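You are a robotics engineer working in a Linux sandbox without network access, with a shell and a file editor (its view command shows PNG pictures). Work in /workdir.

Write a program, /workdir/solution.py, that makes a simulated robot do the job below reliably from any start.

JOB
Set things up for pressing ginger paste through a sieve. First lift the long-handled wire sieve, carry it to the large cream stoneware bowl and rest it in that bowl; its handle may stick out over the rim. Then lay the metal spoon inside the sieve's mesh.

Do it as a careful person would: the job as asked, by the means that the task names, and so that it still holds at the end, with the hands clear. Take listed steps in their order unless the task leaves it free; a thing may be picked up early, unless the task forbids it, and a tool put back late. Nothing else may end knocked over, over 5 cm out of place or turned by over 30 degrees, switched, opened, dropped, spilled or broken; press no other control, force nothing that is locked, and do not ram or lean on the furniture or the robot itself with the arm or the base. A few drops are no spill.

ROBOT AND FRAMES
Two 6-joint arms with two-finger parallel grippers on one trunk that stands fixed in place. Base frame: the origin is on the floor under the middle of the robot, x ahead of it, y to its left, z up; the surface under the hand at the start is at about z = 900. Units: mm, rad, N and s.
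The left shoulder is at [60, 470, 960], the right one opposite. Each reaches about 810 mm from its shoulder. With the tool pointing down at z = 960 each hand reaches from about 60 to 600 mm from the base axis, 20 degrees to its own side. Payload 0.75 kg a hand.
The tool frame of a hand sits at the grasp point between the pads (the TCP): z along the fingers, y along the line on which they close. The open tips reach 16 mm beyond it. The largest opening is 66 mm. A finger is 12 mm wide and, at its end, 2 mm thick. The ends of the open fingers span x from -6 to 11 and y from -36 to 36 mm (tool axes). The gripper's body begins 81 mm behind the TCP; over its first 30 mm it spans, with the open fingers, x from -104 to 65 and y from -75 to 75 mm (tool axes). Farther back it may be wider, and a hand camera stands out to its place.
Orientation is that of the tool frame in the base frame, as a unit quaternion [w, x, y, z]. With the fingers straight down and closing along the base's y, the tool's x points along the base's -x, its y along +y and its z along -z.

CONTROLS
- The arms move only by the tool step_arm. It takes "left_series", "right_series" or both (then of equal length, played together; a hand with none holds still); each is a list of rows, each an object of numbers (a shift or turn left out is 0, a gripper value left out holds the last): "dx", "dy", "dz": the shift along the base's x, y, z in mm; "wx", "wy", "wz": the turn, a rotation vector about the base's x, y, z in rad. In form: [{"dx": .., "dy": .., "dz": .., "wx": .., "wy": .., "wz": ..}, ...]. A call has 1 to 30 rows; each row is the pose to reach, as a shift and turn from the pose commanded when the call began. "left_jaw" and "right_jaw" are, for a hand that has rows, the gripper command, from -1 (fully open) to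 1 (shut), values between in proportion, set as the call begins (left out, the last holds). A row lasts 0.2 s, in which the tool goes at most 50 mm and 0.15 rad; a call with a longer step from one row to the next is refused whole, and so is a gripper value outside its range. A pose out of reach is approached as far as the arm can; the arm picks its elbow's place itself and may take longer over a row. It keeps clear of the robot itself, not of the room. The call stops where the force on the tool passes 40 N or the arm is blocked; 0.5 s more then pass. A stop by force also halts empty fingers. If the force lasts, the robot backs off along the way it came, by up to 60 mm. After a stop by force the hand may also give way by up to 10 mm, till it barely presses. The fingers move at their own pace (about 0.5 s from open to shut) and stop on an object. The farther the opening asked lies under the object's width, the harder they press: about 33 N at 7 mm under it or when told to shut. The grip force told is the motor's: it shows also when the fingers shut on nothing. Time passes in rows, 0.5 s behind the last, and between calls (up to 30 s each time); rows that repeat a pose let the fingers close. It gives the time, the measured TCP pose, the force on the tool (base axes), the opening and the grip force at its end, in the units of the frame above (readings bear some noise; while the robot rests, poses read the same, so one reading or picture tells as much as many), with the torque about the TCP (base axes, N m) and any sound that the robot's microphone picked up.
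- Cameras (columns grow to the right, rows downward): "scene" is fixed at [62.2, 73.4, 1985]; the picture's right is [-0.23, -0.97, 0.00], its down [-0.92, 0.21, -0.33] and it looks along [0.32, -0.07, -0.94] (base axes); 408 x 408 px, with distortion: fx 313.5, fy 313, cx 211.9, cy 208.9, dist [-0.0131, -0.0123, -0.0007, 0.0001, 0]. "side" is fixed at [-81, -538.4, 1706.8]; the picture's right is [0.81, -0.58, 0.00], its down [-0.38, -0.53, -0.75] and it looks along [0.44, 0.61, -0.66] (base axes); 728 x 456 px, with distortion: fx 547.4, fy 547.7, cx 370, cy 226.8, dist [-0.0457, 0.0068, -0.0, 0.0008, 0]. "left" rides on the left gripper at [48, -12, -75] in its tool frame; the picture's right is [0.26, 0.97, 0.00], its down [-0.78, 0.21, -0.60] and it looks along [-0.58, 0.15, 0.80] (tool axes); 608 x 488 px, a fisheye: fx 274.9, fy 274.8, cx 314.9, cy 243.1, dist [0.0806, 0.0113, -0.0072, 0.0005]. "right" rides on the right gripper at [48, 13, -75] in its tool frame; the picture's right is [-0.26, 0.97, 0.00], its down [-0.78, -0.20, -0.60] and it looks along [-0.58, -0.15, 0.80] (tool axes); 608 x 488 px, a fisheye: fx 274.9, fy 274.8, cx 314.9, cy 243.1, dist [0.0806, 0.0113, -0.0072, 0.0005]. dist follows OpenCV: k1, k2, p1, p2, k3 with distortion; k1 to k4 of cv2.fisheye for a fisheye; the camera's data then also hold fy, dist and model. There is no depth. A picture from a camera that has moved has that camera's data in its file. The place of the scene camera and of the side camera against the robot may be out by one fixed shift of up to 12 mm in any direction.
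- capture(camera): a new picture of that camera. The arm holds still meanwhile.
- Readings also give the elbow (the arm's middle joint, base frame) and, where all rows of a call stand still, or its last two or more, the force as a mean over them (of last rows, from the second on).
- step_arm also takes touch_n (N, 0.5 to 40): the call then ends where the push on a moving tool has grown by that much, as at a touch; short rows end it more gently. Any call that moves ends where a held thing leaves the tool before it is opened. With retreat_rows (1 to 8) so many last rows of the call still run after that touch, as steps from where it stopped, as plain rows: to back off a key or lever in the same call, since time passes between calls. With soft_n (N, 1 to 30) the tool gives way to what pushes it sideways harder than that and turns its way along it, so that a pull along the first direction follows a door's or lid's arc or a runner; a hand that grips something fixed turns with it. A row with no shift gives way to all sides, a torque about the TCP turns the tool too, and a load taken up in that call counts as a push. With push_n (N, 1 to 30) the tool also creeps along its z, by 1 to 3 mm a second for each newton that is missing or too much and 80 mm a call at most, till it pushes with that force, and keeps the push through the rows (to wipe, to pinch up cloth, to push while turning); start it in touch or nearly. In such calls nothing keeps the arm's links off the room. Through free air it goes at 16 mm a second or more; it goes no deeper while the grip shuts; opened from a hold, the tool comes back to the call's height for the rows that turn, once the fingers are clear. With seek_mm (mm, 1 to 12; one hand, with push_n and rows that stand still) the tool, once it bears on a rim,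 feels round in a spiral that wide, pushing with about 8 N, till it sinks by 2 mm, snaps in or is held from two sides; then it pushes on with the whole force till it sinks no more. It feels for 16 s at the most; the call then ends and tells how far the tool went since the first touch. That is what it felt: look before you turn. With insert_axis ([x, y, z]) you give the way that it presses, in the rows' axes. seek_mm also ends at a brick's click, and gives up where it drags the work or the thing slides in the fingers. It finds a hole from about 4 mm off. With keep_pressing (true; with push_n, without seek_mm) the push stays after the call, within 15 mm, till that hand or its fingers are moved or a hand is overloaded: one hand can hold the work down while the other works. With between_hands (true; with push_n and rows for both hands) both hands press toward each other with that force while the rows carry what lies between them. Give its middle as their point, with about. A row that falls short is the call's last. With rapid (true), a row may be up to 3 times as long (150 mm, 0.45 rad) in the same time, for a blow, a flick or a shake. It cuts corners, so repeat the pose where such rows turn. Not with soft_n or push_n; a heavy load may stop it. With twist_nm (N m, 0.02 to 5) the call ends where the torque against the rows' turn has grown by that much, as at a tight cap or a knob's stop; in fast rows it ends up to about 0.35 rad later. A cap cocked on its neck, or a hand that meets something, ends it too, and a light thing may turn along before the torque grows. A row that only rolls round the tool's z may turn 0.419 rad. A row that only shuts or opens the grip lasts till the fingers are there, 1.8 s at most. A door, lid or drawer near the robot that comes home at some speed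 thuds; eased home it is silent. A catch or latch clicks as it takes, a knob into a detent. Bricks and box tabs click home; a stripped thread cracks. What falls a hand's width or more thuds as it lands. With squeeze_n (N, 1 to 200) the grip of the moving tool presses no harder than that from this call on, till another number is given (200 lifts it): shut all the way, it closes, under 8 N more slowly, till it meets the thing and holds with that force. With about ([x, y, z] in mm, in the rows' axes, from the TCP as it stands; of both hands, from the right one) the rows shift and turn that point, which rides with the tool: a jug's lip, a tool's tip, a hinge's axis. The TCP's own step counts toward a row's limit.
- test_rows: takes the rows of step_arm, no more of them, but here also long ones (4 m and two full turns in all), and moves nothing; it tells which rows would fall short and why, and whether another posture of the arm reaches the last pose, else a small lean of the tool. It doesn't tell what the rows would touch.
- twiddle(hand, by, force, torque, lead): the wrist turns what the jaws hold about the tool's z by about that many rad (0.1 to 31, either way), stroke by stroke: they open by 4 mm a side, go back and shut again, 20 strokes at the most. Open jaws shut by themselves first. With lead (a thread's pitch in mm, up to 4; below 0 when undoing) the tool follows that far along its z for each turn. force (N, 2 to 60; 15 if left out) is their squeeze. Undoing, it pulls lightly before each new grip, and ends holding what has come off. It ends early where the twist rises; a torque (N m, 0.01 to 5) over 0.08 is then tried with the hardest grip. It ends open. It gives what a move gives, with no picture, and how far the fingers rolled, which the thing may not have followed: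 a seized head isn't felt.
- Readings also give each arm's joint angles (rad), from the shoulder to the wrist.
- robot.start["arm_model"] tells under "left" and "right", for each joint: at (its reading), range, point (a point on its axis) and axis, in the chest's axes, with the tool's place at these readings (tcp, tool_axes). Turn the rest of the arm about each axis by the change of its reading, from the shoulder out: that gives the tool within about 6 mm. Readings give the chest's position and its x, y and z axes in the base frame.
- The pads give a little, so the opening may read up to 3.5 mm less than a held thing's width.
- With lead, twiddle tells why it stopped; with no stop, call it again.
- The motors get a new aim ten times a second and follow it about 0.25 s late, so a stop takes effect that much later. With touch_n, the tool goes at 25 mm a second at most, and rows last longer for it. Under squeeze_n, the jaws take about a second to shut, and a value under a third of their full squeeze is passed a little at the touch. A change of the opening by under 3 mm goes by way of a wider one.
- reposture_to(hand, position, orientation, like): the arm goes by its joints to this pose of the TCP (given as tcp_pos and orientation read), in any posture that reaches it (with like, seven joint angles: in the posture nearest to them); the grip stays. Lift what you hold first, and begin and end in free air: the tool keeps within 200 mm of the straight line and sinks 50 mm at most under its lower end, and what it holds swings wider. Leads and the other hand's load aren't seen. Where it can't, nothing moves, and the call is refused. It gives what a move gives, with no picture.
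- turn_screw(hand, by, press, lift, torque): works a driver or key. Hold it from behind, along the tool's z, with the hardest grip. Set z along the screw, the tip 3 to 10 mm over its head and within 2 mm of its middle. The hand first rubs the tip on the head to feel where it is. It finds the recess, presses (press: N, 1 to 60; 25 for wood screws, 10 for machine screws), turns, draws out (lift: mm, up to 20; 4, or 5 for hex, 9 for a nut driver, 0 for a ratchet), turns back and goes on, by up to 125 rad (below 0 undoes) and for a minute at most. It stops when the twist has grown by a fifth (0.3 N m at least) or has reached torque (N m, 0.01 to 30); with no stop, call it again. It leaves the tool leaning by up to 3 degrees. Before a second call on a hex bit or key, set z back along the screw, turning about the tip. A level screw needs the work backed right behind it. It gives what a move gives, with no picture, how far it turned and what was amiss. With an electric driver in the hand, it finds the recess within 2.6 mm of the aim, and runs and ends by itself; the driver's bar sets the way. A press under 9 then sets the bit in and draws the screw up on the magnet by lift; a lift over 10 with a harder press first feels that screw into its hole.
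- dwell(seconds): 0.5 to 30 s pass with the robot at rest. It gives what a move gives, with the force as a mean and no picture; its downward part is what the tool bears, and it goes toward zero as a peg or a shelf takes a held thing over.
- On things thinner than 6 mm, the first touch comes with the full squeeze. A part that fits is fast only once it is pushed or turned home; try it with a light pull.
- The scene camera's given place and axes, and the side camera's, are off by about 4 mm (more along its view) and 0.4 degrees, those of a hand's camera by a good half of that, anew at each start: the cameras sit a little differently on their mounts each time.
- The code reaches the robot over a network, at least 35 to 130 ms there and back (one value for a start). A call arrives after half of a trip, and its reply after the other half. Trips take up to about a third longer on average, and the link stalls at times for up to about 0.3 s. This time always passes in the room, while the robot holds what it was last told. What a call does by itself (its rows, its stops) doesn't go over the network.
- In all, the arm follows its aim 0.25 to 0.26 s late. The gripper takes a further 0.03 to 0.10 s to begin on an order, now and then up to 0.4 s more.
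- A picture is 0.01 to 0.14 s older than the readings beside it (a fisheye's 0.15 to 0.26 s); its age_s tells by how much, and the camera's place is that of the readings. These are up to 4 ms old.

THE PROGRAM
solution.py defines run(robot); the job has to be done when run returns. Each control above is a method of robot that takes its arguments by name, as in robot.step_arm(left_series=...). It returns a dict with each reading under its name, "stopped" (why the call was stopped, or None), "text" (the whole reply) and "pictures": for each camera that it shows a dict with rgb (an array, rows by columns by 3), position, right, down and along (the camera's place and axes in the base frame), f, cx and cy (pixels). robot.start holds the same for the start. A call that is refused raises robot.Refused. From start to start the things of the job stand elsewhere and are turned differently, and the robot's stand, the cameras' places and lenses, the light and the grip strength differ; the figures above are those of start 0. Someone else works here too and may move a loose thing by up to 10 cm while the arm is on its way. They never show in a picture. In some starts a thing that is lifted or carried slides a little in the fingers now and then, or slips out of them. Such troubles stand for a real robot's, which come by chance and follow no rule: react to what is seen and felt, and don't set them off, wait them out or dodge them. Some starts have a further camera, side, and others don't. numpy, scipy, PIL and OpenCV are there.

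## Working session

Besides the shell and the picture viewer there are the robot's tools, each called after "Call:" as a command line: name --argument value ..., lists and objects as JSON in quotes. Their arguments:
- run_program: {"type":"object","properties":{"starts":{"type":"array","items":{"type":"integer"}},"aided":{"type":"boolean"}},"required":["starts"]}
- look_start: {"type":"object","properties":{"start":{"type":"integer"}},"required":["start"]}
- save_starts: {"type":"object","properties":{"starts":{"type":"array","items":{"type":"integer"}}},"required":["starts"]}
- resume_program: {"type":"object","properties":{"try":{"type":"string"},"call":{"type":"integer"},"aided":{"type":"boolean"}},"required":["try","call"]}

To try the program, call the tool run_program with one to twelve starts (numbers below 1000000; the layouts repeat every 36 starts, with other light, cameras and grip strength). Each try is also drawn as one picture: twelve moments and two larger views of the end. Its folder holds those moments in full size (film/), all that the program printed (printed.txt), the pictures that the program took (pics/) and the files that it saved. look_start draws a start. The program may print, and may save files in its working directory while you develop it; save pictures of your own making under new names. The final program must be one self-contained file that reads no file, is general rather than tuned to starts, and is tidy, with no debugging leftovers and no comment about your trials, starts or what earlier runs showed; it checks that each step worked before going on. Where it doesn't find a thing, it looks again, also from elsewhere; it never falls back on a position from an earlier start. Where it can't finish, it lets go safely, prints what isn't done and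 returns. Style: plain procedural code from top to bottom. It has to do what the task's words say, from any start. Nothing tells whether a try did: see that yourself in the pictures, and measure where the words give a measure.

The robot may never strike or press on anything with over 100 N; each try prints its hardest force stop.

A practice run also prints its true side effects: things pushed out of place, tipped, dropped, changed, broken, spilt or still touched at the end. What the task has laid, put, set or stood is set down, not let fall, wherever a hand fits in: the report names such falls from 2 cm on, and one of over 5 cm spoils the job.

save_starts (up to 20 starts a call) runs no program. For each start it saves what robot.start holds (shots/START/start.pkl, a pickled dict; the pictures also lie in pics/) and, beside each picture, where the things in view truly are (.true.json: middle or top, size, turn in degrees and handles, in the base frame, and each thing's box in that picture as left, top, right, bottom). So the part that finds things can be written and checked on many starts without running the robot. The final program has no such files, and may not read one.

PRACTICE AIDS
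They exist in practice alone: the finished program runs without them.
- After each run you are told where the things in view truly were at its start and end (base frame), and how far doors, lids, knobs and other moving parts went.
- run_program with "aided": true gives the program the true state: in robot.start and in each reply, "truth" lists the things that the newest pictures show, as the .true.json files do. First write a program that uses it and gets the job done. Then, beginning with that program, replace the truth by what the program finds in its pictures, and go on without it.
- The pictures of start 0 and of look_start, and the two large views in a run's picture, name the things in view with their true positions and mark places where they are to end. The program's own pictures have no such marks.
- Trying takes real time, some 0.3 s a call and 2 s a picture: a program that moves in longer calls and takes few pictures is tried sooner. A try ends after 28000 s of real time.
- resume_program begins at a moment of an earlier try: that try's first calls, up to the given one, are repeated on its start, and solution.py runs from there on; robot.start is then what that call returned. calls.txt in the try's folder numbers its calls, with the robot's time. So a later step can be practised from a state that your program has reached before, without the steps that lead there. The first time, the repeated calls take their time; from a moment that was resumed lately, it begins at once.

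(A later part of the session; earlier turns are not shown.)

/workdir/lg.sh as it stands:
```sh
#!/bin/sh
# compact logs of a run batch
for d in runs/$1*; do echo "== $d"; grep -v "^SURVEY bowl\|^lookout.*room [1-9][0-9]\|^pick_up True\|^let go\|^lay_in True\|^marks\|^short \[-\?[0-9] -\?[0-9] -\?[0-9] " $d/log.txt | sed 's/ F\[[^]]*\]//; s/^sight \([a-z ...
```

```bash
cd /workdir; ./lg.sh 034
```

```text
== runs/034_start122
SURVEY spoon 0.57 [-4 -5 -1 -0]
PLAN sieve cost 1.2 right [116 0 -7 180 22 0] via None
rest cost 0.7 [443 104 998 -125 22 0] hand [380 14 1035 55 23 -0]
  see bowl 0.64 err [-1 -10 -4 2 0 -1] pic 15
  see sieve 0.40 err [-3 -6 0 1 1 -2] pic 19
  see sieve 0.41 err [-3 3 0 1 0 -2] pic 23
light t44 r [399 -230 959 91 28 2] w22.2 g13
sq200 in hand [113 -0 -11 178 44 5] sieve [996 -89 16 2] t49 r [400 -227 1015 91 28 2] w22.0 g25
rest cost 0.4 [442 99 998 -125 25 0] hand [380 11 1041 55 20 -0]
route room 5 top 1176
short [-18 -26 -2 -0 12 -0] of [380 11 1176 55 20 -0]
follow False 0.79 | 0.49 held [114 4 -5 180 49 1] pic 35
touch True t69 r [381 12 1041 55 20 0] w24.3 g10 dz 0
SURVEY spoon 0.58 [-4 -5 -1 -0]
PLAN spoon cost 10.8 right [0 0 16 10 52 0] via [407 -238 900 -101 0 0]
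  see spoon 0.39 err [-2 -7 -1 -1 2 -2] pic 58
  see spoon 0.25 err [-1 -5 -3 -0 1 -1] pic 63
touch True t122 r [642 -55 916 15 52 -0] w42.4 g1 dz -0
shut t127 r [644 -57 915 14 53 0] w5.1 g25
route room -13 top 953
touch True t145 r [410 -238 922 -101 52 0] w5.3 g25 dz 6
short [-0 -0 -11 2 1 -2] of [410 -238 992 -101 52 1]
short [40 37 -143 4 6 -5] of [357 -292 1180 -106 43 8]
SURVEY spoon 0.41 [-1 -11 -1 2]
PLAN spoon cost 7.7 right [-12 0 16 160 44 0] via None
rest cost 5.5 [456 135 962 -123 -13 0] hand [461 142 980 57 57 0]
  see sieve 0.35 err [4 -5 -7 0 1 -0] pic 101
  see spoon 0.41 err [-3 -7 -2 -2 6 -12] pic 105
  see spoon 0.39 err [0 0 -3 -2 7 -11] pic 109
touch True t206 r [408 -224 917 54 45 0] w42.0 g0 dz 1
shut t211 r [407 -221 917 56 45 -1] w1.5 g25
rest cost 5.5 [463 129 962 -125 -13 0] hand [468 136 980 55 57 0]
follow False 0.80 | 0.58 held [-21 9 -1 168 -8 86] pic 124
touch True t233 r [468 134 979 55 58 -0] w1.5 g26 dz -1
short [5 -2 -11 1 -1 -1] of [426 152 1180 -94 24 10]
in mesh 0.51 sieve 0.31 pic 146
END sieve [442 102 996 -127 18 -1] spoon [470 127 953 -113 -22 19] bowl [450 120]
== runs/034_start123
SURVEY spoon 0.62 [10 -7 -2 -0]
PLAN sieve cost 1.1 right [116 0 -7 180 22 0] via None
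rest cost 0.8 [406 137 998 -120 22 0] hand [351 42 1035 60 23 0]
  see bowl 0.70 err [4 -5 -5 0 -0 -1] pic 16
  see sieve 0.46 err [-2 -8 0 -2 3 -1] pic 19
  see sieve 0.45 err [-2 2 0 -0 1 -2] pic 24
light t47 r [396 -229 959 89 28 2] w22.7 g10
light t54 r [398 -226 954 89 28 2] w21.8 g10
sq200 in hand [108 -1 -15 179 41 1] sieve [1000 -89 13 -1] t58 r [398 -227 1009 89 28 2] w21.2 g31
rest cost 0.8 [405 136 998 -120 22 0] hand [350 41 1035 60 23 0]
short [-11 -21 -4 -0 11 0] of [350 41 1170 60 23 0]
follow False 0.68 | 0.51 held [108 2 -17 173 39 6] pic 42
touch True t81 r [351 42 1042 60 24 -0] w20.9 g11 dz 7
SURVEY spoon 0.63 [10 -7 -2 -0]
PLAN spoon cost 11.1 right [63 7 15 -99 56 0] via [561 -71 899 153 3 16]
  see spoon 0.44 err [-7 -10 -1 4 3 4] pic 65
sunk True t134 r [588 46 917 54 57 -0] w4.1 g0
dragged t141 r [502 -36 958 54 42 -0] w4.1 g0 spoon [648 31 900 151 -2 17]
SURVEY spoon 0.65 [8 -8 -2 2]
PLAN spoon cost 11.9 right [64 12 15 -95 56 -0] via [562 -69 899 149 1 16]
  see spoon 0.43 err [-9 -11 -1 -11 -5 -7] pic 90
sunk True t193 r [594 63 917 54 57 -0] w4.9 g0
dragged t200 r [509 -22 958 54 42 -1] w5.0 g0 spoon [641 21 900 146 -2 17]
SURVEY spoon 0.69 [3 -6 -1 2]
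PLAN spoon cost 11.4 right [62 7 15 -90 56 0] via [568 -92 902 145 0 16]
  see spoon 0.38 err [-9 -6 -2 -2 3 -21] pic 118
sunk True t252 r [589 58 917 55 57 -1] w3.2 g0
dragged t259 r [520 -40 960 55 42 -1] w3.2 g0 spoon [561 -87 900 146 -2 17]
SURVEY spoon 0.74 [4 -6 -1 2]
PLAN spoon cost 5.2 right [10 0 16 190 24 14] via [405 -85 900 -70 0 0]
  see spoon 0.53 err [1 -4 -1 -2 -1 -13] pic 145
  see spoon 0.45 err [6 -4 -4 -2 -0 -11] pic 150
touch True t309 r [562 -84 924 -25 25 14] w42.3 g1 dz 8
shut t314 r [562 -82 919 -25 25 15] w1.3 g34
touch True t332 r [410 -91 915 111 25 12] w1.1 g33 dz -1
SURVEY spoon 0.71 [4 -10 -1 2]
PLAN spoon cost 2.2 left [10 0 16 -20 36 0] via None
rest cost 0.4 [372 92 985 51 -43 0] hand [383 106 990 51 -7 0]
route room -200 top 1261
  see sieve 0.39 err [-16 -2 -3 0 1 0] pic 184
short [0 1 12 0 1 0] of [375 -32 1041 -65 30 0]
  see spoon 0.41 err [-8 5 0 1 5 -15] pic 189
  see spoon 0.32 err [8 6 -1 1 0 -13] pic 195
route room 1 top 1182
  see spoon 0.29 err [5 5 -1 2 7 -18] pic 200
touch True t405 l [424 -88 922 -64 37 -0] w41.8 g0 dz 6
shut t410 l [422 -90 920 -65 37 -0] w1.1 g33
rest cost 0.4 [355 97 985 51 -43 0] hand [366 111 990 51 -7 0]
route room 7 top 1105
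follow False 0.69 | 0.68 held [7 13 3 31 5 -90] pic 215
touch True t434 l [366 111 1007 51 -7 -0] w0.2 g34 dz 17
in mesh 0.34 sieve 0.32 pic 234
END sieve [415 139 995 -127 16 5] spoon [377 111 977 54 -53 53] bowl [408 153]
== runs/034_start130
SURVEY spoon 0.76 [8 -1 0 -0]
PLAN sieve cost 2.0 right [116 0 -7 180 22 0] via None
rest cost 1.9 [403 157 998 -120 19 0] hand [347 60 1029 60 26 0]
  see bowl 0.52 err [-2 7 3 1 3 1] pic 16
  see sieve 0.41 err [-2 -0 0 -0 2 1] pic 20
  see sieve 0.39 err [-5 0 0 -0 3 0] pic 24
light t49 r [343 -180 958 90 28 0] w22.8 g10
light t56 r [346 -177 956 90 28 -0] w22.4 g9
light t64 r [344 -174 946 90 28 -1] w20.3 g10
sq200 in hand [107 -3 -22 177 36 4] sieve [1011 -89 8 4] t69 r [344 -173 1004 90 28 -0] w19.8 g32
rest cost 2.0 [392 166 998 -120 19 0] hand [336 69 1029 60 26 0]
short [-10 -21 -4 -1 11 1] of [336 69 1164 60 26 0]
follow True 0.73 | 0.71 held [105 -6 -21 175 37 5] pic 47
rest cost 7.3 [367 226 998 -115 13 0] hand [319 122 1017 65 32 -0]
short [-11 -26 -1 0 12 0] of [319 122 1152 65 32 -0]
follow False 0.76 | 0.66 held [105 -7 -20 175 37 5] pic 53
touch True t101 r [318 120 1034 65 34 0] w19.5 g11 dz 16
SURVEY spoon 0.84 [8 -1 -0 -0]
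PLAN spoon cost 7.8 right [61 -3 16 -120 52 0] via [528 -45 896 162 8 14]
  see spoon 0.44 err [7 10 -1 -4 -3 -4] pic 77
sunk True t159 r [602 54 923 44 54 -0] w4.7 g0
dragged t167 r [493 6 959 43 39 0] w4.8 g0 spoon [535 -44 900 173 -2 17]
SURVEY spoon 0.53 [6 -1 -1 2]
PLAN spoon cost 3.5 right [10 0 16 190 36 0] via [409 -19 900 -67 0 0]
  see spoon 0.46 err [15 13 -1 -3 -5 -17] pic 104
  see spoon 0.42 err [18 14 -2 -2 -4 -14] pic 107
touch True t213 r [544 -26 924 2 37 0] w42.1 g1 dz 8
shut t218 r [547 -28 924 2 37 1] w1.6 g33
touch True t238 r [425 -12 910 115 37 -3] w1.6 g33 dz -6
SURVEY spoon 0.66 [11 -4 4 2]
PLAN spoon cost 0.6 left [10 0 16 0 32 0] via None
rest cost 0.3 [345 167 985 54 -43 0] hand [355 181 990 54 -11 0]
route room -200 top 1261
  see sieve 0.32 err [7 1 -2 -1 -3 -3] pic 143
  see spoon 0.38 err [4 2 -1 3 7 -17] pic 147
  see spoon 0.36 err [-0 -2 -2 1 3 -16] pic 151
touch True t298 l [453 -36 918 -37 33 -0] w41.9 g0 dz 2
shut t304 l [456 -37 918 -36 34 -0] w3.8 g33
short [0 -1 -12 -0 -1 0] of [456 -37 952 -36 34 -0]
rest cost 0.3 [345 173 985 53 -43 0] hand [356 187 990 53 -11 -0]
follow False 0.65 | 0.50 held [10 10 9 31 23 -56] pic 164
touch True t325 l [352 190 991 53 -11 -1] w3.6 g33 dz 1
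short [0 -1 -12 0 -0 1] of [352 190 1061 53 -12 -2]
in mesh 0.52 sieve 0.44 pic 184
END sieve [365 212 995 -114 16 3] spoon [345 177 975 51 -50 51] bowl [371 220]
== runs/034_start136
SURVEY spoon 0.51 [0 8 5 -0]
PLAN sieve cost 2.9 right [116 0 -7 180 22 0] via [423 -13 980 -176 -6 0]
  see sieve 0.39 err [-2 -9 0 0 2 -2] pic 14
  see sieve 0.42 err [1 6 0 -0 -1 -2] pic 19
  see sieve 0.36 err [1 3 0 -0 -1 -2] pic 23
light t44 r [400 -129 958 89 28 2] w22.2 g11
sq200 in hand [111 0 -11 175 43 7] sieve [998 -89 15 3] t49 r [401 -128 1016 89 28 2] w21.8 g27
route room 8 top 1190
SURVEY spoon 0.46 [1 6 5 -0]
PLAN sieve cost 0.2 left [116 0 -7 180 22 0] via None
rest cost 0.1 [435 232 998 150 25 0] hand [341 286 1041 -30 20 -0]
  see bowl 0.52 err [5 4 6 2 -2 -1] pic 61
  see sieve 0.50 err [-1 -5 0 -0 -1 -2] pic 64
  see sieve 0.47 err [9 -4 0 -1 -4 -1] pic 68
  see sieve 0.43 err [8 -5 0 -1 -5 -1] pic 72
light t126 l [309 -20 968 4 29 0] w23.8 g11
light t134 l [311 -21 951 4 28 1] w20.4 g10
sq200 in hand [103 4 -20 174 40 8] sieve [1003 -175 12 5] t139 l [312 -22 1006 4 28 1] w19.8 g27
short [-1 1 12 1 0 -1] of [312 -22 1040 4 28 1]
rest cost 0.1 [444 231 998 150 25 0] hand [350 285 1041 -30 20 -0]
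follow False 0.64 | 0.56 held [98 1 -17 178 39 5] pic 92
touch True t161 l [353 284 1044 -29 21 0] w20.2 g9 dz 4
SURVEY spoon 0.41 [-2 7 3 -0]
PLAN spoon cost 9.0 left [10 0 16 20 32 14] via None
rest cost 0.3 [390 260 985 -21 -43 0] hand [407 253 990 -21 -11 0]
route room -200 top 1260
  see sieve 0.34 err [-2 1 0 1 -0 -2] pic 116
  see spoon 0.36 err [14 -10 -0 -31 -3 -5] pic 120
SURVEY spoon 0.47 [0 6 5 -0]
PLAN spoon cost 8.5 left [10 0 16 20 32 14] via None
rest cost 0.3 [390 261 985 -23 -43 0] hand [407 254 990 -23 -11 0]
route room -200 top 1286
  see sieve 0.34 err [-1 -1 4 1 -0 -5] pic 135
  see spoon 0.35 err [17 3 -0 -32 -2 -4] pic 139
SURVEY spoon 0.07 | spoon 0.16 | spoon 0.24 [-61 128 -7 -0]
PLAN spoon cost 9.6 left [-70 0 16 10 52 0] via [448 -27 900 -22 0 0]
  see spoon 0.27 err [-24 -164 1 -5 0 -1] pic 160
SURVEY spoon 0.09 | spoon 0.17 | spoon 0.24 [-62 129 -6 -0]
PLAN spoon cost 31.5 left [-70 0 16 150 -8 -14] via [448 11 900 6 0 0]
  see spoon 0.23 err [-91 163 -1 -14 4 1] pic 181
route room -7 top 1150
  see spoon 0.07 err [7 -128 8 -6 2 -7] pic 188
SURVEY spoon 0.09 | spoon 0.15 | spoon 0.26 [-62 133 -6 -0]
PLAN spoon cost 10.9 left [-70 0 16 10 52 0] via [449 -5 900 -0 0 0]
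  see spoon 0.30 err [-21 177 -1 -1 -10 0] pic 208
SURVEY spoon 0.02 | spoon 0.15 | spoon 0.18 | spoon 0.17 | spoon 0.29 [-36 -161 -171 -0]
PLAN spoon cost 6.9 left [20 0 16 170 24 0] via None
rest cost 2.7 [442 239 977 164 3 0] hand [424 244 994 -16 21 0]
  see sieve 0.43 err [-1 -1 3 -0 -0 -2] pic 239
  see spoon 0.31 err [-31 166 1 166 -10 -3] pic 242
SURVEY spoon 0.13 | spoon 0.15 | spoon 0.18 | spoon 0.17 | spoon 0.29 [-36 -166 -172 -0]
PLAN spoon cost 27.0 left [10 0 16 -40 -8 -14] via None
rest cost 1.6 [426 230 979 77 -6 0] hand [429 241 994 77 -14 -0]
route room -200 top 1260
  see sieve 0.43 err [-1 -2 -1 1 -3 -5] pic 274
  see spoon 0.36 err [29 -108 -1 -167 -1 -4] pic 278
SURVEY spoon 0.07 | spoon 0.16 | spoon 0.15 | spoon 0.19 | spoon 0.18
END sieve [438 235 995 148 17 4] spoon [635 99 900 -87 0 0] bowl [450 221]
```

```bash
cd /workdir && cat build.sh && wc -l src/*.py && cat src/0_head.py src/2_plan.py
```

```text
#!/bin/sh
cd /workdir; cat src/0_head.py src/1_vision.py src/1b_find.py src/2_plan.py src/3_move.py src/4_act.py > solution.py
[ "$1" = clean ] || cat src/debug.py >> solution.py
python -m pyflakes solution.py 2>/dev/null || python -c "import ast;ast.parse(open('/workdir/solution.py').read())"
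   70 src/0_head.py
  146 src/1_vision.py
  152 src/1b_find.py
  268 src/2_plan.py
  105 src/3_move.py
  355 src/4_act.py
   83 src/debug.py
   41 src/probe1.py
   43 src/probe2.py
    8 src/probe3.py
   27 src/probe_lib.py
 1298 total
"""Rest the wire sieve in the stoneware bowl, then lay the spoon in its mesh.

A pose is [x, y, z, yaw, pitch, roll] in mm and degrees; a positive pitch lifts the +x end.
The frame of a hand sits at the TCP, with z back along the fingers and its camera on the -x side.
"""
import cv2
import numpy as np
from scipy.spatial import cKDTree
from scipy.spatial.transform import Rotation as Rot

COUNTER = 900.0
HANDS = ("right", "left")
SHOULDER = {"right": np.array([60.0, -470.0, 960.0]), "left": np.array([60.0, 470.0, 960.0])}
UPPER_ARM, FOREARM, WRIST = 305.9, 299.9, 199.7
STRETCH, EASY_STRETCH = 586.0, 572.0  # from shoulder to wrist; beyond the easy one, joint friction can pass for a push
PARK = {"right": np.array([300, -470, 1260, 25, 28, 0.0]), "left": np.array([300, 470, 1260, -35, 28, 0.0])}
TARGET = {"sieve": "bowl", "spoon": "sieve"}
TOOL_DOWN = Rot.from_quat([0, 1, 0, 0])
RNG = np.random.default_rng(0)


# Poses and shapes

def turns(poses):
    return Rot.from_euler("ZYX", np.asarray(poses, float)[..., 3:] * [1, -1, 1], degrees=True)


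def posed(place, turn):
    return np.concatenate([place, turn.as_euler("ZYX", degrees=True) * [1, -1, 1]], -1)


def chain(outer, inner):
    """The pose inner, given in the frame outer, in the frame that outer is given in."""
    outer, inner = np.asarray(outer, float), np.asarray(inner, float)
    return posed(outer[..., :3] + turns(outer).apply(inner[..., :3]), turns(outer) * turns(inner))


def invert(pose):
    back = turns(pose).inv()
    return posed(-back.apply(np.asarray(pose, float)[..., :3]), back)


def placed(poses, points):
    """Points of a shape at each of the poses."""
    return points[:, :3] @ turns(poses).as_matrix().swapaxes(-1, -2) + np.asarray(poses)[..., None, :3]


def wrap(degrees):
    return (degrees + 180) % 360 - 180


def apart(a, b):
    return np.linalg.norm(np.asarray(a)[..., :2] - np.asarray(b)[..., :2], axis=-1)


def raised(pose, mm):
    return pose + np.array([0, 0, mm, 0, 0, 0])


def grid(*ranges):
    return np.stack(np.meshgrid(*ranges, indexing="ij"), -1).reshape(-1, len(ranges)).astype(float)


def ring(rx, ry=None, x=0.0, z=0.0, count=72):
    a = np.linspace(0, 2 * np.pi, count + 1)
    return np.c_[x + rx * np.cos(a), (ry or rx) * np.sin(a), np.full(count + 1, z)]


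def balls(points, radius):
    return np.c_[points, np.full(len(points), radius)]


# Planning

BOWL_WALL = np.vstack([ring(r, z=z) for r, z in ((128, 0), (121, 0), (121, -25), (113, -50), (101, -75), (83, -100))])
HAND_BODY = np.r_[balls(grid([0], [-50, -25, 0, 25, 50], [103]), 29), balls(grid([-12, 12], [-30, 30], [62]), 17),
                  balls(grid([0], [-24, 24], [32]), 13), balls(grid([-55], [-12, 12], [82]), 13),
                  balls([(-38, 0, 102)], 14), balls(grid([52, 80], [0], [108]), 28),
                  balls(grid([5], [0], [135, 157, 179, 200]), 26)]
FOREARM_RADII = np.array([22, 22, 22, 22, 22, 22, 24, 34, 42, 42])
LEANING = 45.0  # angle of the hand to the sieve at which the end of the handle bears on the hand
TIPPED = np.array([0, 0, 7, 0, -14.7, 0])  # from the sieve standing on its mesh to its handle lying on the counter
FINGERTIPS = balls(grid([0], [-22, 22], [-9, 8]), 7)
SIEVE_FRAME = np.r_[ring(88, count=36), grid(np.arange(100, 239, 11.5), [-11, 11], [0]), grid([-104], [-12, 12], [0])]
SIEVE_SOLID = np.r_[balls(SIEVE_FRAME[::2], 4), balls(np.r_[ring(45, z=-35, count=8), [(0, 0, -50)]], 30)]
SPOON_SOLID = np.r_[balls(grid(np.arange(-90, 31, 20), [0], [7]), 6), balls(grid([50, 76], [0], [10]), 18)]


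def arm_joints(hand, poses):
    """Wrist, elbow, the wrist's distance from the shoulder, and its bend and twist in degrees."""
    _, across, back = turns(poses).as_matrix().transpose(2, 0, 1)
    wrist = poses[:, :3] + WRIST * back
    span = np.linalg.norm(wrist - SHOULDER[hand], axis=1, keepdims=True)
    out = (wrist - SHOULDER[hand]) / span
    up = ([0, 0, 1] - out * out[:, 2:]) / np.sqrt(1 - out[:, 2:] ** 2)
    along = np.minimum((span ** 2 + UPPER_ARM ** 2 - FOREARM ** 2) / (2 * span), UPPER_ARM)
    elbow = SHOULDER[hand] + along * out + np.sqrt(UPPER_ARM ** 2 - along ** 2) * up
    hinge = np.cross(back, wrist - elbow)
    bend = np.arctan2(np.linalg.norm(hinge, axis=1), ((elbow - wrist) * back).sum(1))
    twist = np.arctan2((np.cross(hinge, across) * back).sum(1), (hinge * across).sum(1))
    return wrist, elbow, span[:, 0], np.degrees(bend), np.degrees(twist)


def bearing(hand, poses):
    return np.degrees(np.arctan2(poses[..., 1] - SHOULDER[hand][1], poses[..., 0] - SHOULDER[hand][0]))


def reachable(hand, poses):
    _, _, span, bend, twist = arm_joints(hand, poses)
    twist = np.maximum(np.abs(twist), np.abs(wrap(poses[:, 3] - bearing(hand, poses))))
    return (span < STRETCH + 1) & (span > 280) & (bend > 17) & (bend < 121) & (twist < 160)


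def overreach(hand, poses, stretch):
    """The level shift by which each wrist lies beyond that stretch of the arm."""
    wrist = arm_joints(hand, poses)[0] - SHOULDER[hand]
    allowed = np.sqrt(np.maximum(stretch ** 2 - wrist[:, 2:] ** 2, 1))
    return wrist * [1, 1, 0] * np.maximum(1 - allowed / np.linalg.norm(wrist[:, :2], axis=1, keepdims=True), 0)


def drawn_in(hand, poses, stretch=STRETCH):
    """The poses, leant and then moved toward the shoulder where the arm is too short for them."""
    lean = np.cross(overreach(hand, poses, stretch), [0, 0, 1]) / WRIST
    lean /= np.maximum(np.linalg.norm(lean, axis=1, keepdims=True) / 0.2, 1)
    poses = posed(poses[:, :3], Rot.from_rotvec(lean) * turns(poses))
    return posed(poses[:, :3] - overreach(hand, poses, stretch), turns(poses))


def gap(tree, centres, radii):
    return (np.minimum(tree.query(centres, distance_upper_bound=80)[0], 80) - radii).min(-1)


def clearance(hand, poses, tree):
    """The least room in mm round hand and forearm at each pose; far below zero if out of reach."""
    room = np.full(len(poses), -200.0)
    ok = reachable(hand, poses)
    if ok.any():
        wrist, elbow = arm_joints(hand, poses[ok])[:2]
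        forearm = wrist[:, None] + np.linspace(0.1, 1, 10)[:, None] * (elbow - wrist)[:, None]
        body = placed(poses[ok], HAND_BODY)
        room[ok] = np.minimum(gap(tree, body, HAND_BODY[:, 3]), gap(tree, forearm, FOREARM_RADII))
    return room


def crowding(room):
    return np.exp(np.minimum((15 - room) / 7, 20))


def between(hand, start, goal, count):
    """Poses from start to goal, swinging round the shoulder."""
    ends = np.array([start, goal], float)
    angle = bearing(hand, ends)
    polar = np.c_[angle, apart(ends, SHOULDER[hand]), ends[:, 2], wrap(ends[:, 3] - angle), ends[:, 4:]]
    a, r, z, twist, pitch, roll = np.linspace(*polar, count + 1)[1:].T
    x, y = SHOULDER[hand][0] + r * np.cos(np.radians(a)), SHOULDER[hand][1] + r * np.sin(np.radians(a))
    return drawn_in(hand, np.c_[x, y, z, a + twist, pitch, roll])


def headroom(hand, poses, tree, load):
    """Like clearance, but with the fingertips and with what they hold."""
    parts = FINGERTIPS if load is None else np.r_[FINGERTIPS, load]
    return np.minimum(clearance(hand, poses, tree), gap(tree, placed(poses, parts), parts[:, 3]))


def lookout(hand, goal, middle, tree, load=None):
    """A roomy pose near the goal in which the fingers, and so the camera, point at the middle of a thing."""
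    turn, pitch, share, back = grid(np.arange(-40, 41, 20), np.arange(-6, 49, 6), [0.3, 0.6, 0.9], [120, 150, 180]).T
    aims = np.c_[goal[:3] + share[:, None] * (middle[:3] - goal[:3]), goal[3] + turn, pitch, 0 * turn]
    poses = chain(aims, back[:, None] * [0, 0, 1, 0, 0, 0])
    off = (1 - share) * apart(goal, middle)
    cost = (turn / 30) ** 2 + ((pitch - min(goal[4], 30)) / 20) ** 2 + (off / 70) ** 2 + back / 60
    return poses[(cost + crowding(headroom(hand, poses, tree, load) - 8)).argmin()]


def overlook(job, tree):
    """The hand that can look most squarely into the sieve, and its pose for that."""
    yaw, pitch, back = grid(np.arange(-90, 91, 15), np.arange(-6, 49, 6), [130, 160]).T
    poses = chain(np.c_[np.tile(job["sieve"][:3], (len(yaw), 1)), yaw, pitch, 0 * yaw], back[:, None] * [0, 0, 1, 0, 0, 0])
    eye = chain(invert(job["sieve"]), chain(poses, [-48, 0, 75, 0, 0, 0]))
    slant = apart(eye, [0, 0]) / eye[:, 2]
    cost = np.array([(slant / 0.3) ** 2 + crowding(headroom(hand, poses, tree, None) - 15) + stance_cost(hand, poses, tree)
                     for hand in HANDS])
    hand, best = np.unravel_index(cost.argmin(), cost.shape)
    return HANDS[hand], poses[best]


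def threshold(hand, goal, tree):
    """The roomiest pose a few centimetres short of the goal."""
    poses = np.array([raised(chain(goal, [0, 0, back, 0, 0, 0]), up) for back, up in ((55, 0), (40, 15), (20, 30), (0, 45))])
    poses = drawn_in(hand, poses)
    return poses[np.minimum(clearance(hand, poses, tree), 15).argmax()]


def route(hand, start, goal, tree, load=None):
    """Corners of the roomiest way up, across and down, and the least room along it."""
    best = None
    for height in np.arange(max(start[2], goal[2]), max(start[2], goal[2], 1190) + 1, 20):
        corners = [start, raised(start, height - start[2]), raised(goal, height - goal[2]), goal]
        corners[1:] = *drawn_in(hand, np.array(corners[1:3]), EASY_STRETCH), *drawn_in(hand, goal[None])
        poses = np.vstack([between(hand, a, b, n) for a, b, n in zip(corners, corners[1:], (6, 30, 6))])
        room = headroom(hand, poses, tree, load)
        cost = crowding(room - 10).sum() + height / 15
        if best is None or cost < best[0]:
            best = cost, corners[1:], room.min()
    return best[1:]


def stance_cost(hand, poses, tree):
    """Low where the hand has room and the arm some reach and twist to spare."""
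    _, _, span, _, twist = arm_joints(hand, poses)
    return crowding(clearance(hand, poses, tree)) + crowding(STRETCH - span + 8) / 2 + (twist / 140) ** 6


def grips_of(name):
    """Poses of a hand in the frame of the lying thing, and how much each is disliked."""
    if name == "sieve":
        grips = grid([116], [0], [-7], [180], np.arange(-5, 38, 3), [0])
        return grips, ((grips[:, 4] - 22) / 22) ** 2
    grips = grid([-70, -50, -30, -12, 0, 10, 20], [0], [16], [0, 180], np.r_[-8:33:8, 36:53:4], [0])
    return grips, np.minimum(((grips[:, 0] - 8) / 22) ** 2, 2 + np.abs(grips[:, 0]) / 40) + ((grips[:, 4] - 15) / 40) ** 2


def carried(name, grips):
    """The grips as they are once the thing hangs in the hand: the spoon lines up, the sieve leans on the hand."""
    grips = np.array(grips, float)
    grips[..., 3], grips[..., 5] = 180 * np.round(grips[..., 3] / 180), 0
    if name == "sieve":
        grips[..., 4] = LEANING
    return grips


def rests_of(job, name):
    """Poses in which the thing lies at its goal, and how much each is disliked."""
    if name == "sieve":
        yaw, pitch = grid(np.arange(-180, 180, 5), [13, 16, 19, 22, 25]).T
        rests = chain(np.c_[np.tile(job["bowl"][:3], (len(yaw), 1)), yaw, 0 * yaw, 0 * yaw], [13, 0, -27, 0, 0, 0])
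        rests[:, 4] = pitch
        return rests, ((pitch - 26) / 6) ** 2  # with the handle high, the mesh lands before the fingers meet the rim
    side, slope, roll = grid(np.arange(-180, 180, 10), [12, 20, 28], [-36, -18, 0, 18, 36]).T
    rests = spoon_across(job["sieve"], side, slope, 0)
    rests[:, 5] = roll
    room = gap(cKDTree(placed(job["bowl"], BOWL_WALL)), placed(rests, SPOON_SOLID), SPOON_SOLID[:, 3])
    return rests, ((slope - 25) / 14) ** 2 + (side / 180) ** 2 + (roll / 28) ** 2 + crowding(room + 16)


def on_counter(name, x, y, yaw):
    z, pitch = (80, -6.3) if name == "sieve" else (0, 0)
    return np.stack(np.broadcast_arrays(x, y, COUNTER + z, yaw, pitch, 0), -1).astype(float)


def surroundings(job, *names):
    """A search tree of the clutter, the bowl and the named things."""
    shapes = {"sieve": SIEVE_FRAME, "spoon": SPOON_SOLID}
    parts = [placed(job[name], shapes[name]) for name in names if job[name] is not None]
    return cKDTree(np.vstack([job["clutter"], placed(job["bowl"], BOWL_WALL), *parts]))


def obstacles(job, name):
    return surroundings(job, "sieve") if name == "spoon" else surroundings(job)


def pair_costs(hand, things, grips, tree):
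    """The stance cost of each grip (columns) on each pose of a thing (rows)."""
    poses = chain(np.repeat(things, len(grips), 0), np.tile(grips, (len(things), 1)))
    return stance_cost(hand, poses, tree).reshape(len(things), len(grips))


def spare_places(job, name, count):
    """Random clear poses on the counter, among the places where the things first stood."""
    x, y = (RNG.dirichlet([0.6] * len(job["ground"]), count) @ job["ground"]).T
    places = on_counter(name, x, y, RNG.uniform(-180, 180, count))
    solid = SIEVE_SOLID if name == "sieve" else SPOON_SOLID
    points = placed(places, solid)
    clear = gap(surroundings(job, "spoon" if name == "sieve" else "sieve"), points, solid[:, 3]) > 22
    return places[clear & ((name == "sieve") | (points[..., 0].min(1) > job["ground"][:, 0].min() - 40))]


def plan_drag(job, hand, tree):
    """Cost, grip and end of the best way to draw the spoon closer with the fingertips in its head."""
    head = chain(job["spoon"], [63, 0, 6, 0, 0, 0])
    turn, pitch, short, way = grid(np.arange(-15, 16, 5), np.arange(20, 57, 2), np.arange(0, 31, 5), np.arange(-40, 41, 10)).T
    ahead, zero = bearing(hand, head), 0 * turn
    tips = chain(np.r_[head[:3], ahead, 0, 0], np.c_[16 - short, zero, zero, turn, pitch, zero])
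    pull = np.c_[-130 * np.cos(np.radians(ahead + way)), -130 * np.sin(np.radians(ahead + way)), zero, zero, zero - 16, zero]
    poses = [chain(tips + share * pull, [0, 0, 16, 0, 0, 0]) for share in (0, 0.3, 0.6, 1)]
    cost = stance_cost(hand, poses[0], tree) + (pitch / 56) ** 8 + short / 8 + (way / 40) ** 2
    for on_way in poses:
        cost += (crowding(clearance(hand, on_way, tree) - 8) + crowding(gap(tree, on_way[:, None, :3], 20))) / 3
    best = cost.argmin()
    grip = chain(invert(job["spoon"]), poses[0][best])
    return cost[best], grip, chain(poses[-1][best], invert(grip))


def dragging(name, grip):
    return name == "spoon" and grip[0] > 30


def plan_move(job, name):
    """The best way on: cost, hand, its pose on the lying thing, and where to regrip (None: straight to the goal)."""
    tree = obstacles(job, name)
    grips, dislike = grips_of(name)
    dislike = dislike + job["setbacks"] * RNG.random(len(grips))
    rests, rest_cost = rests_of(job, name)
    skews = grid([0], [0], [0], np.arange(-40, 41, 10), [0], [-14, 0, 14]) if name == "spoon" else np.zeros((1, 6))
    tried = grips[:, None] + skews
    loose = grips[:, 0] < -25  # held by its tail, the spoon is only shifted low over the counter
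    picks, finish, options = {}, {}, []
    for hand in HANDS:
        cost = pair_costs(hand, job[name][None], tried.reshape(-1, 6), tree).reshape(len(grips), -1)
        cost += (skews[:, 3] / 24) ** 2 + (skews[:, 5] / 16) ** 2
        picks[hand] = cost.min(1) + dislike, tried[np.arange(len(grips)), cost.argmin(1)]
        finish[hand] = (pair_costs(hand, rests, carried(name, grips), tree) + rest_cost[:, None]).min(0) + 40 * loose
        total = picks[hand][0] + finish[hand]
        options.append((total.min(), hand, picks[hand][1][total.argmin()], None))
    places = spare_places(job, name, 2500)[:1200]
    if min(option[0] for option in options) > 5 and len(places):
        onward = np.full(len(places), np.inf)
        for hand in HANDS:
            good = np.argsort(finish[hand] + dislike)[:40]
            cost = pair_costs(hand, places, grips[good], tree) + (finish[hand] + dislike)[good]
            onward = np.minimum(onward, cost.min(1))
        order = np.argsort(onward)[:300]
        for hand in HANDS:
            good = np.argsort(picks[hand][0])[:50]
            total = pair_costs(hand, places[order], grips[good], tree) + picks[hand][0][good] + onward[order, None] + 2.5
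            place, grip = np.unravel_index(total.argmin(), total.shape)
            options.append((total.min(), hand, picks[hand][1][good[grip]], places[order[place]]))
            if name == "spoon":
                cost, grip, via = plan_drag(job, hand, tree)
                options.append((cost + onward.min() + 6, hand, grip, via))
    return min(options, key=lambda option: option[0])


def plan_rest(job, name, hand, grip):
    """The cost and the pose of the best way to lay the held thing at its goal."""
    rests, rest_cost = rests_of(job, name)
    cost = stance_cost(hand, chain(rests, grip), obstacles(job, name)) + rest_cost
    return cost.min(), rests[cost.argmin()]
```

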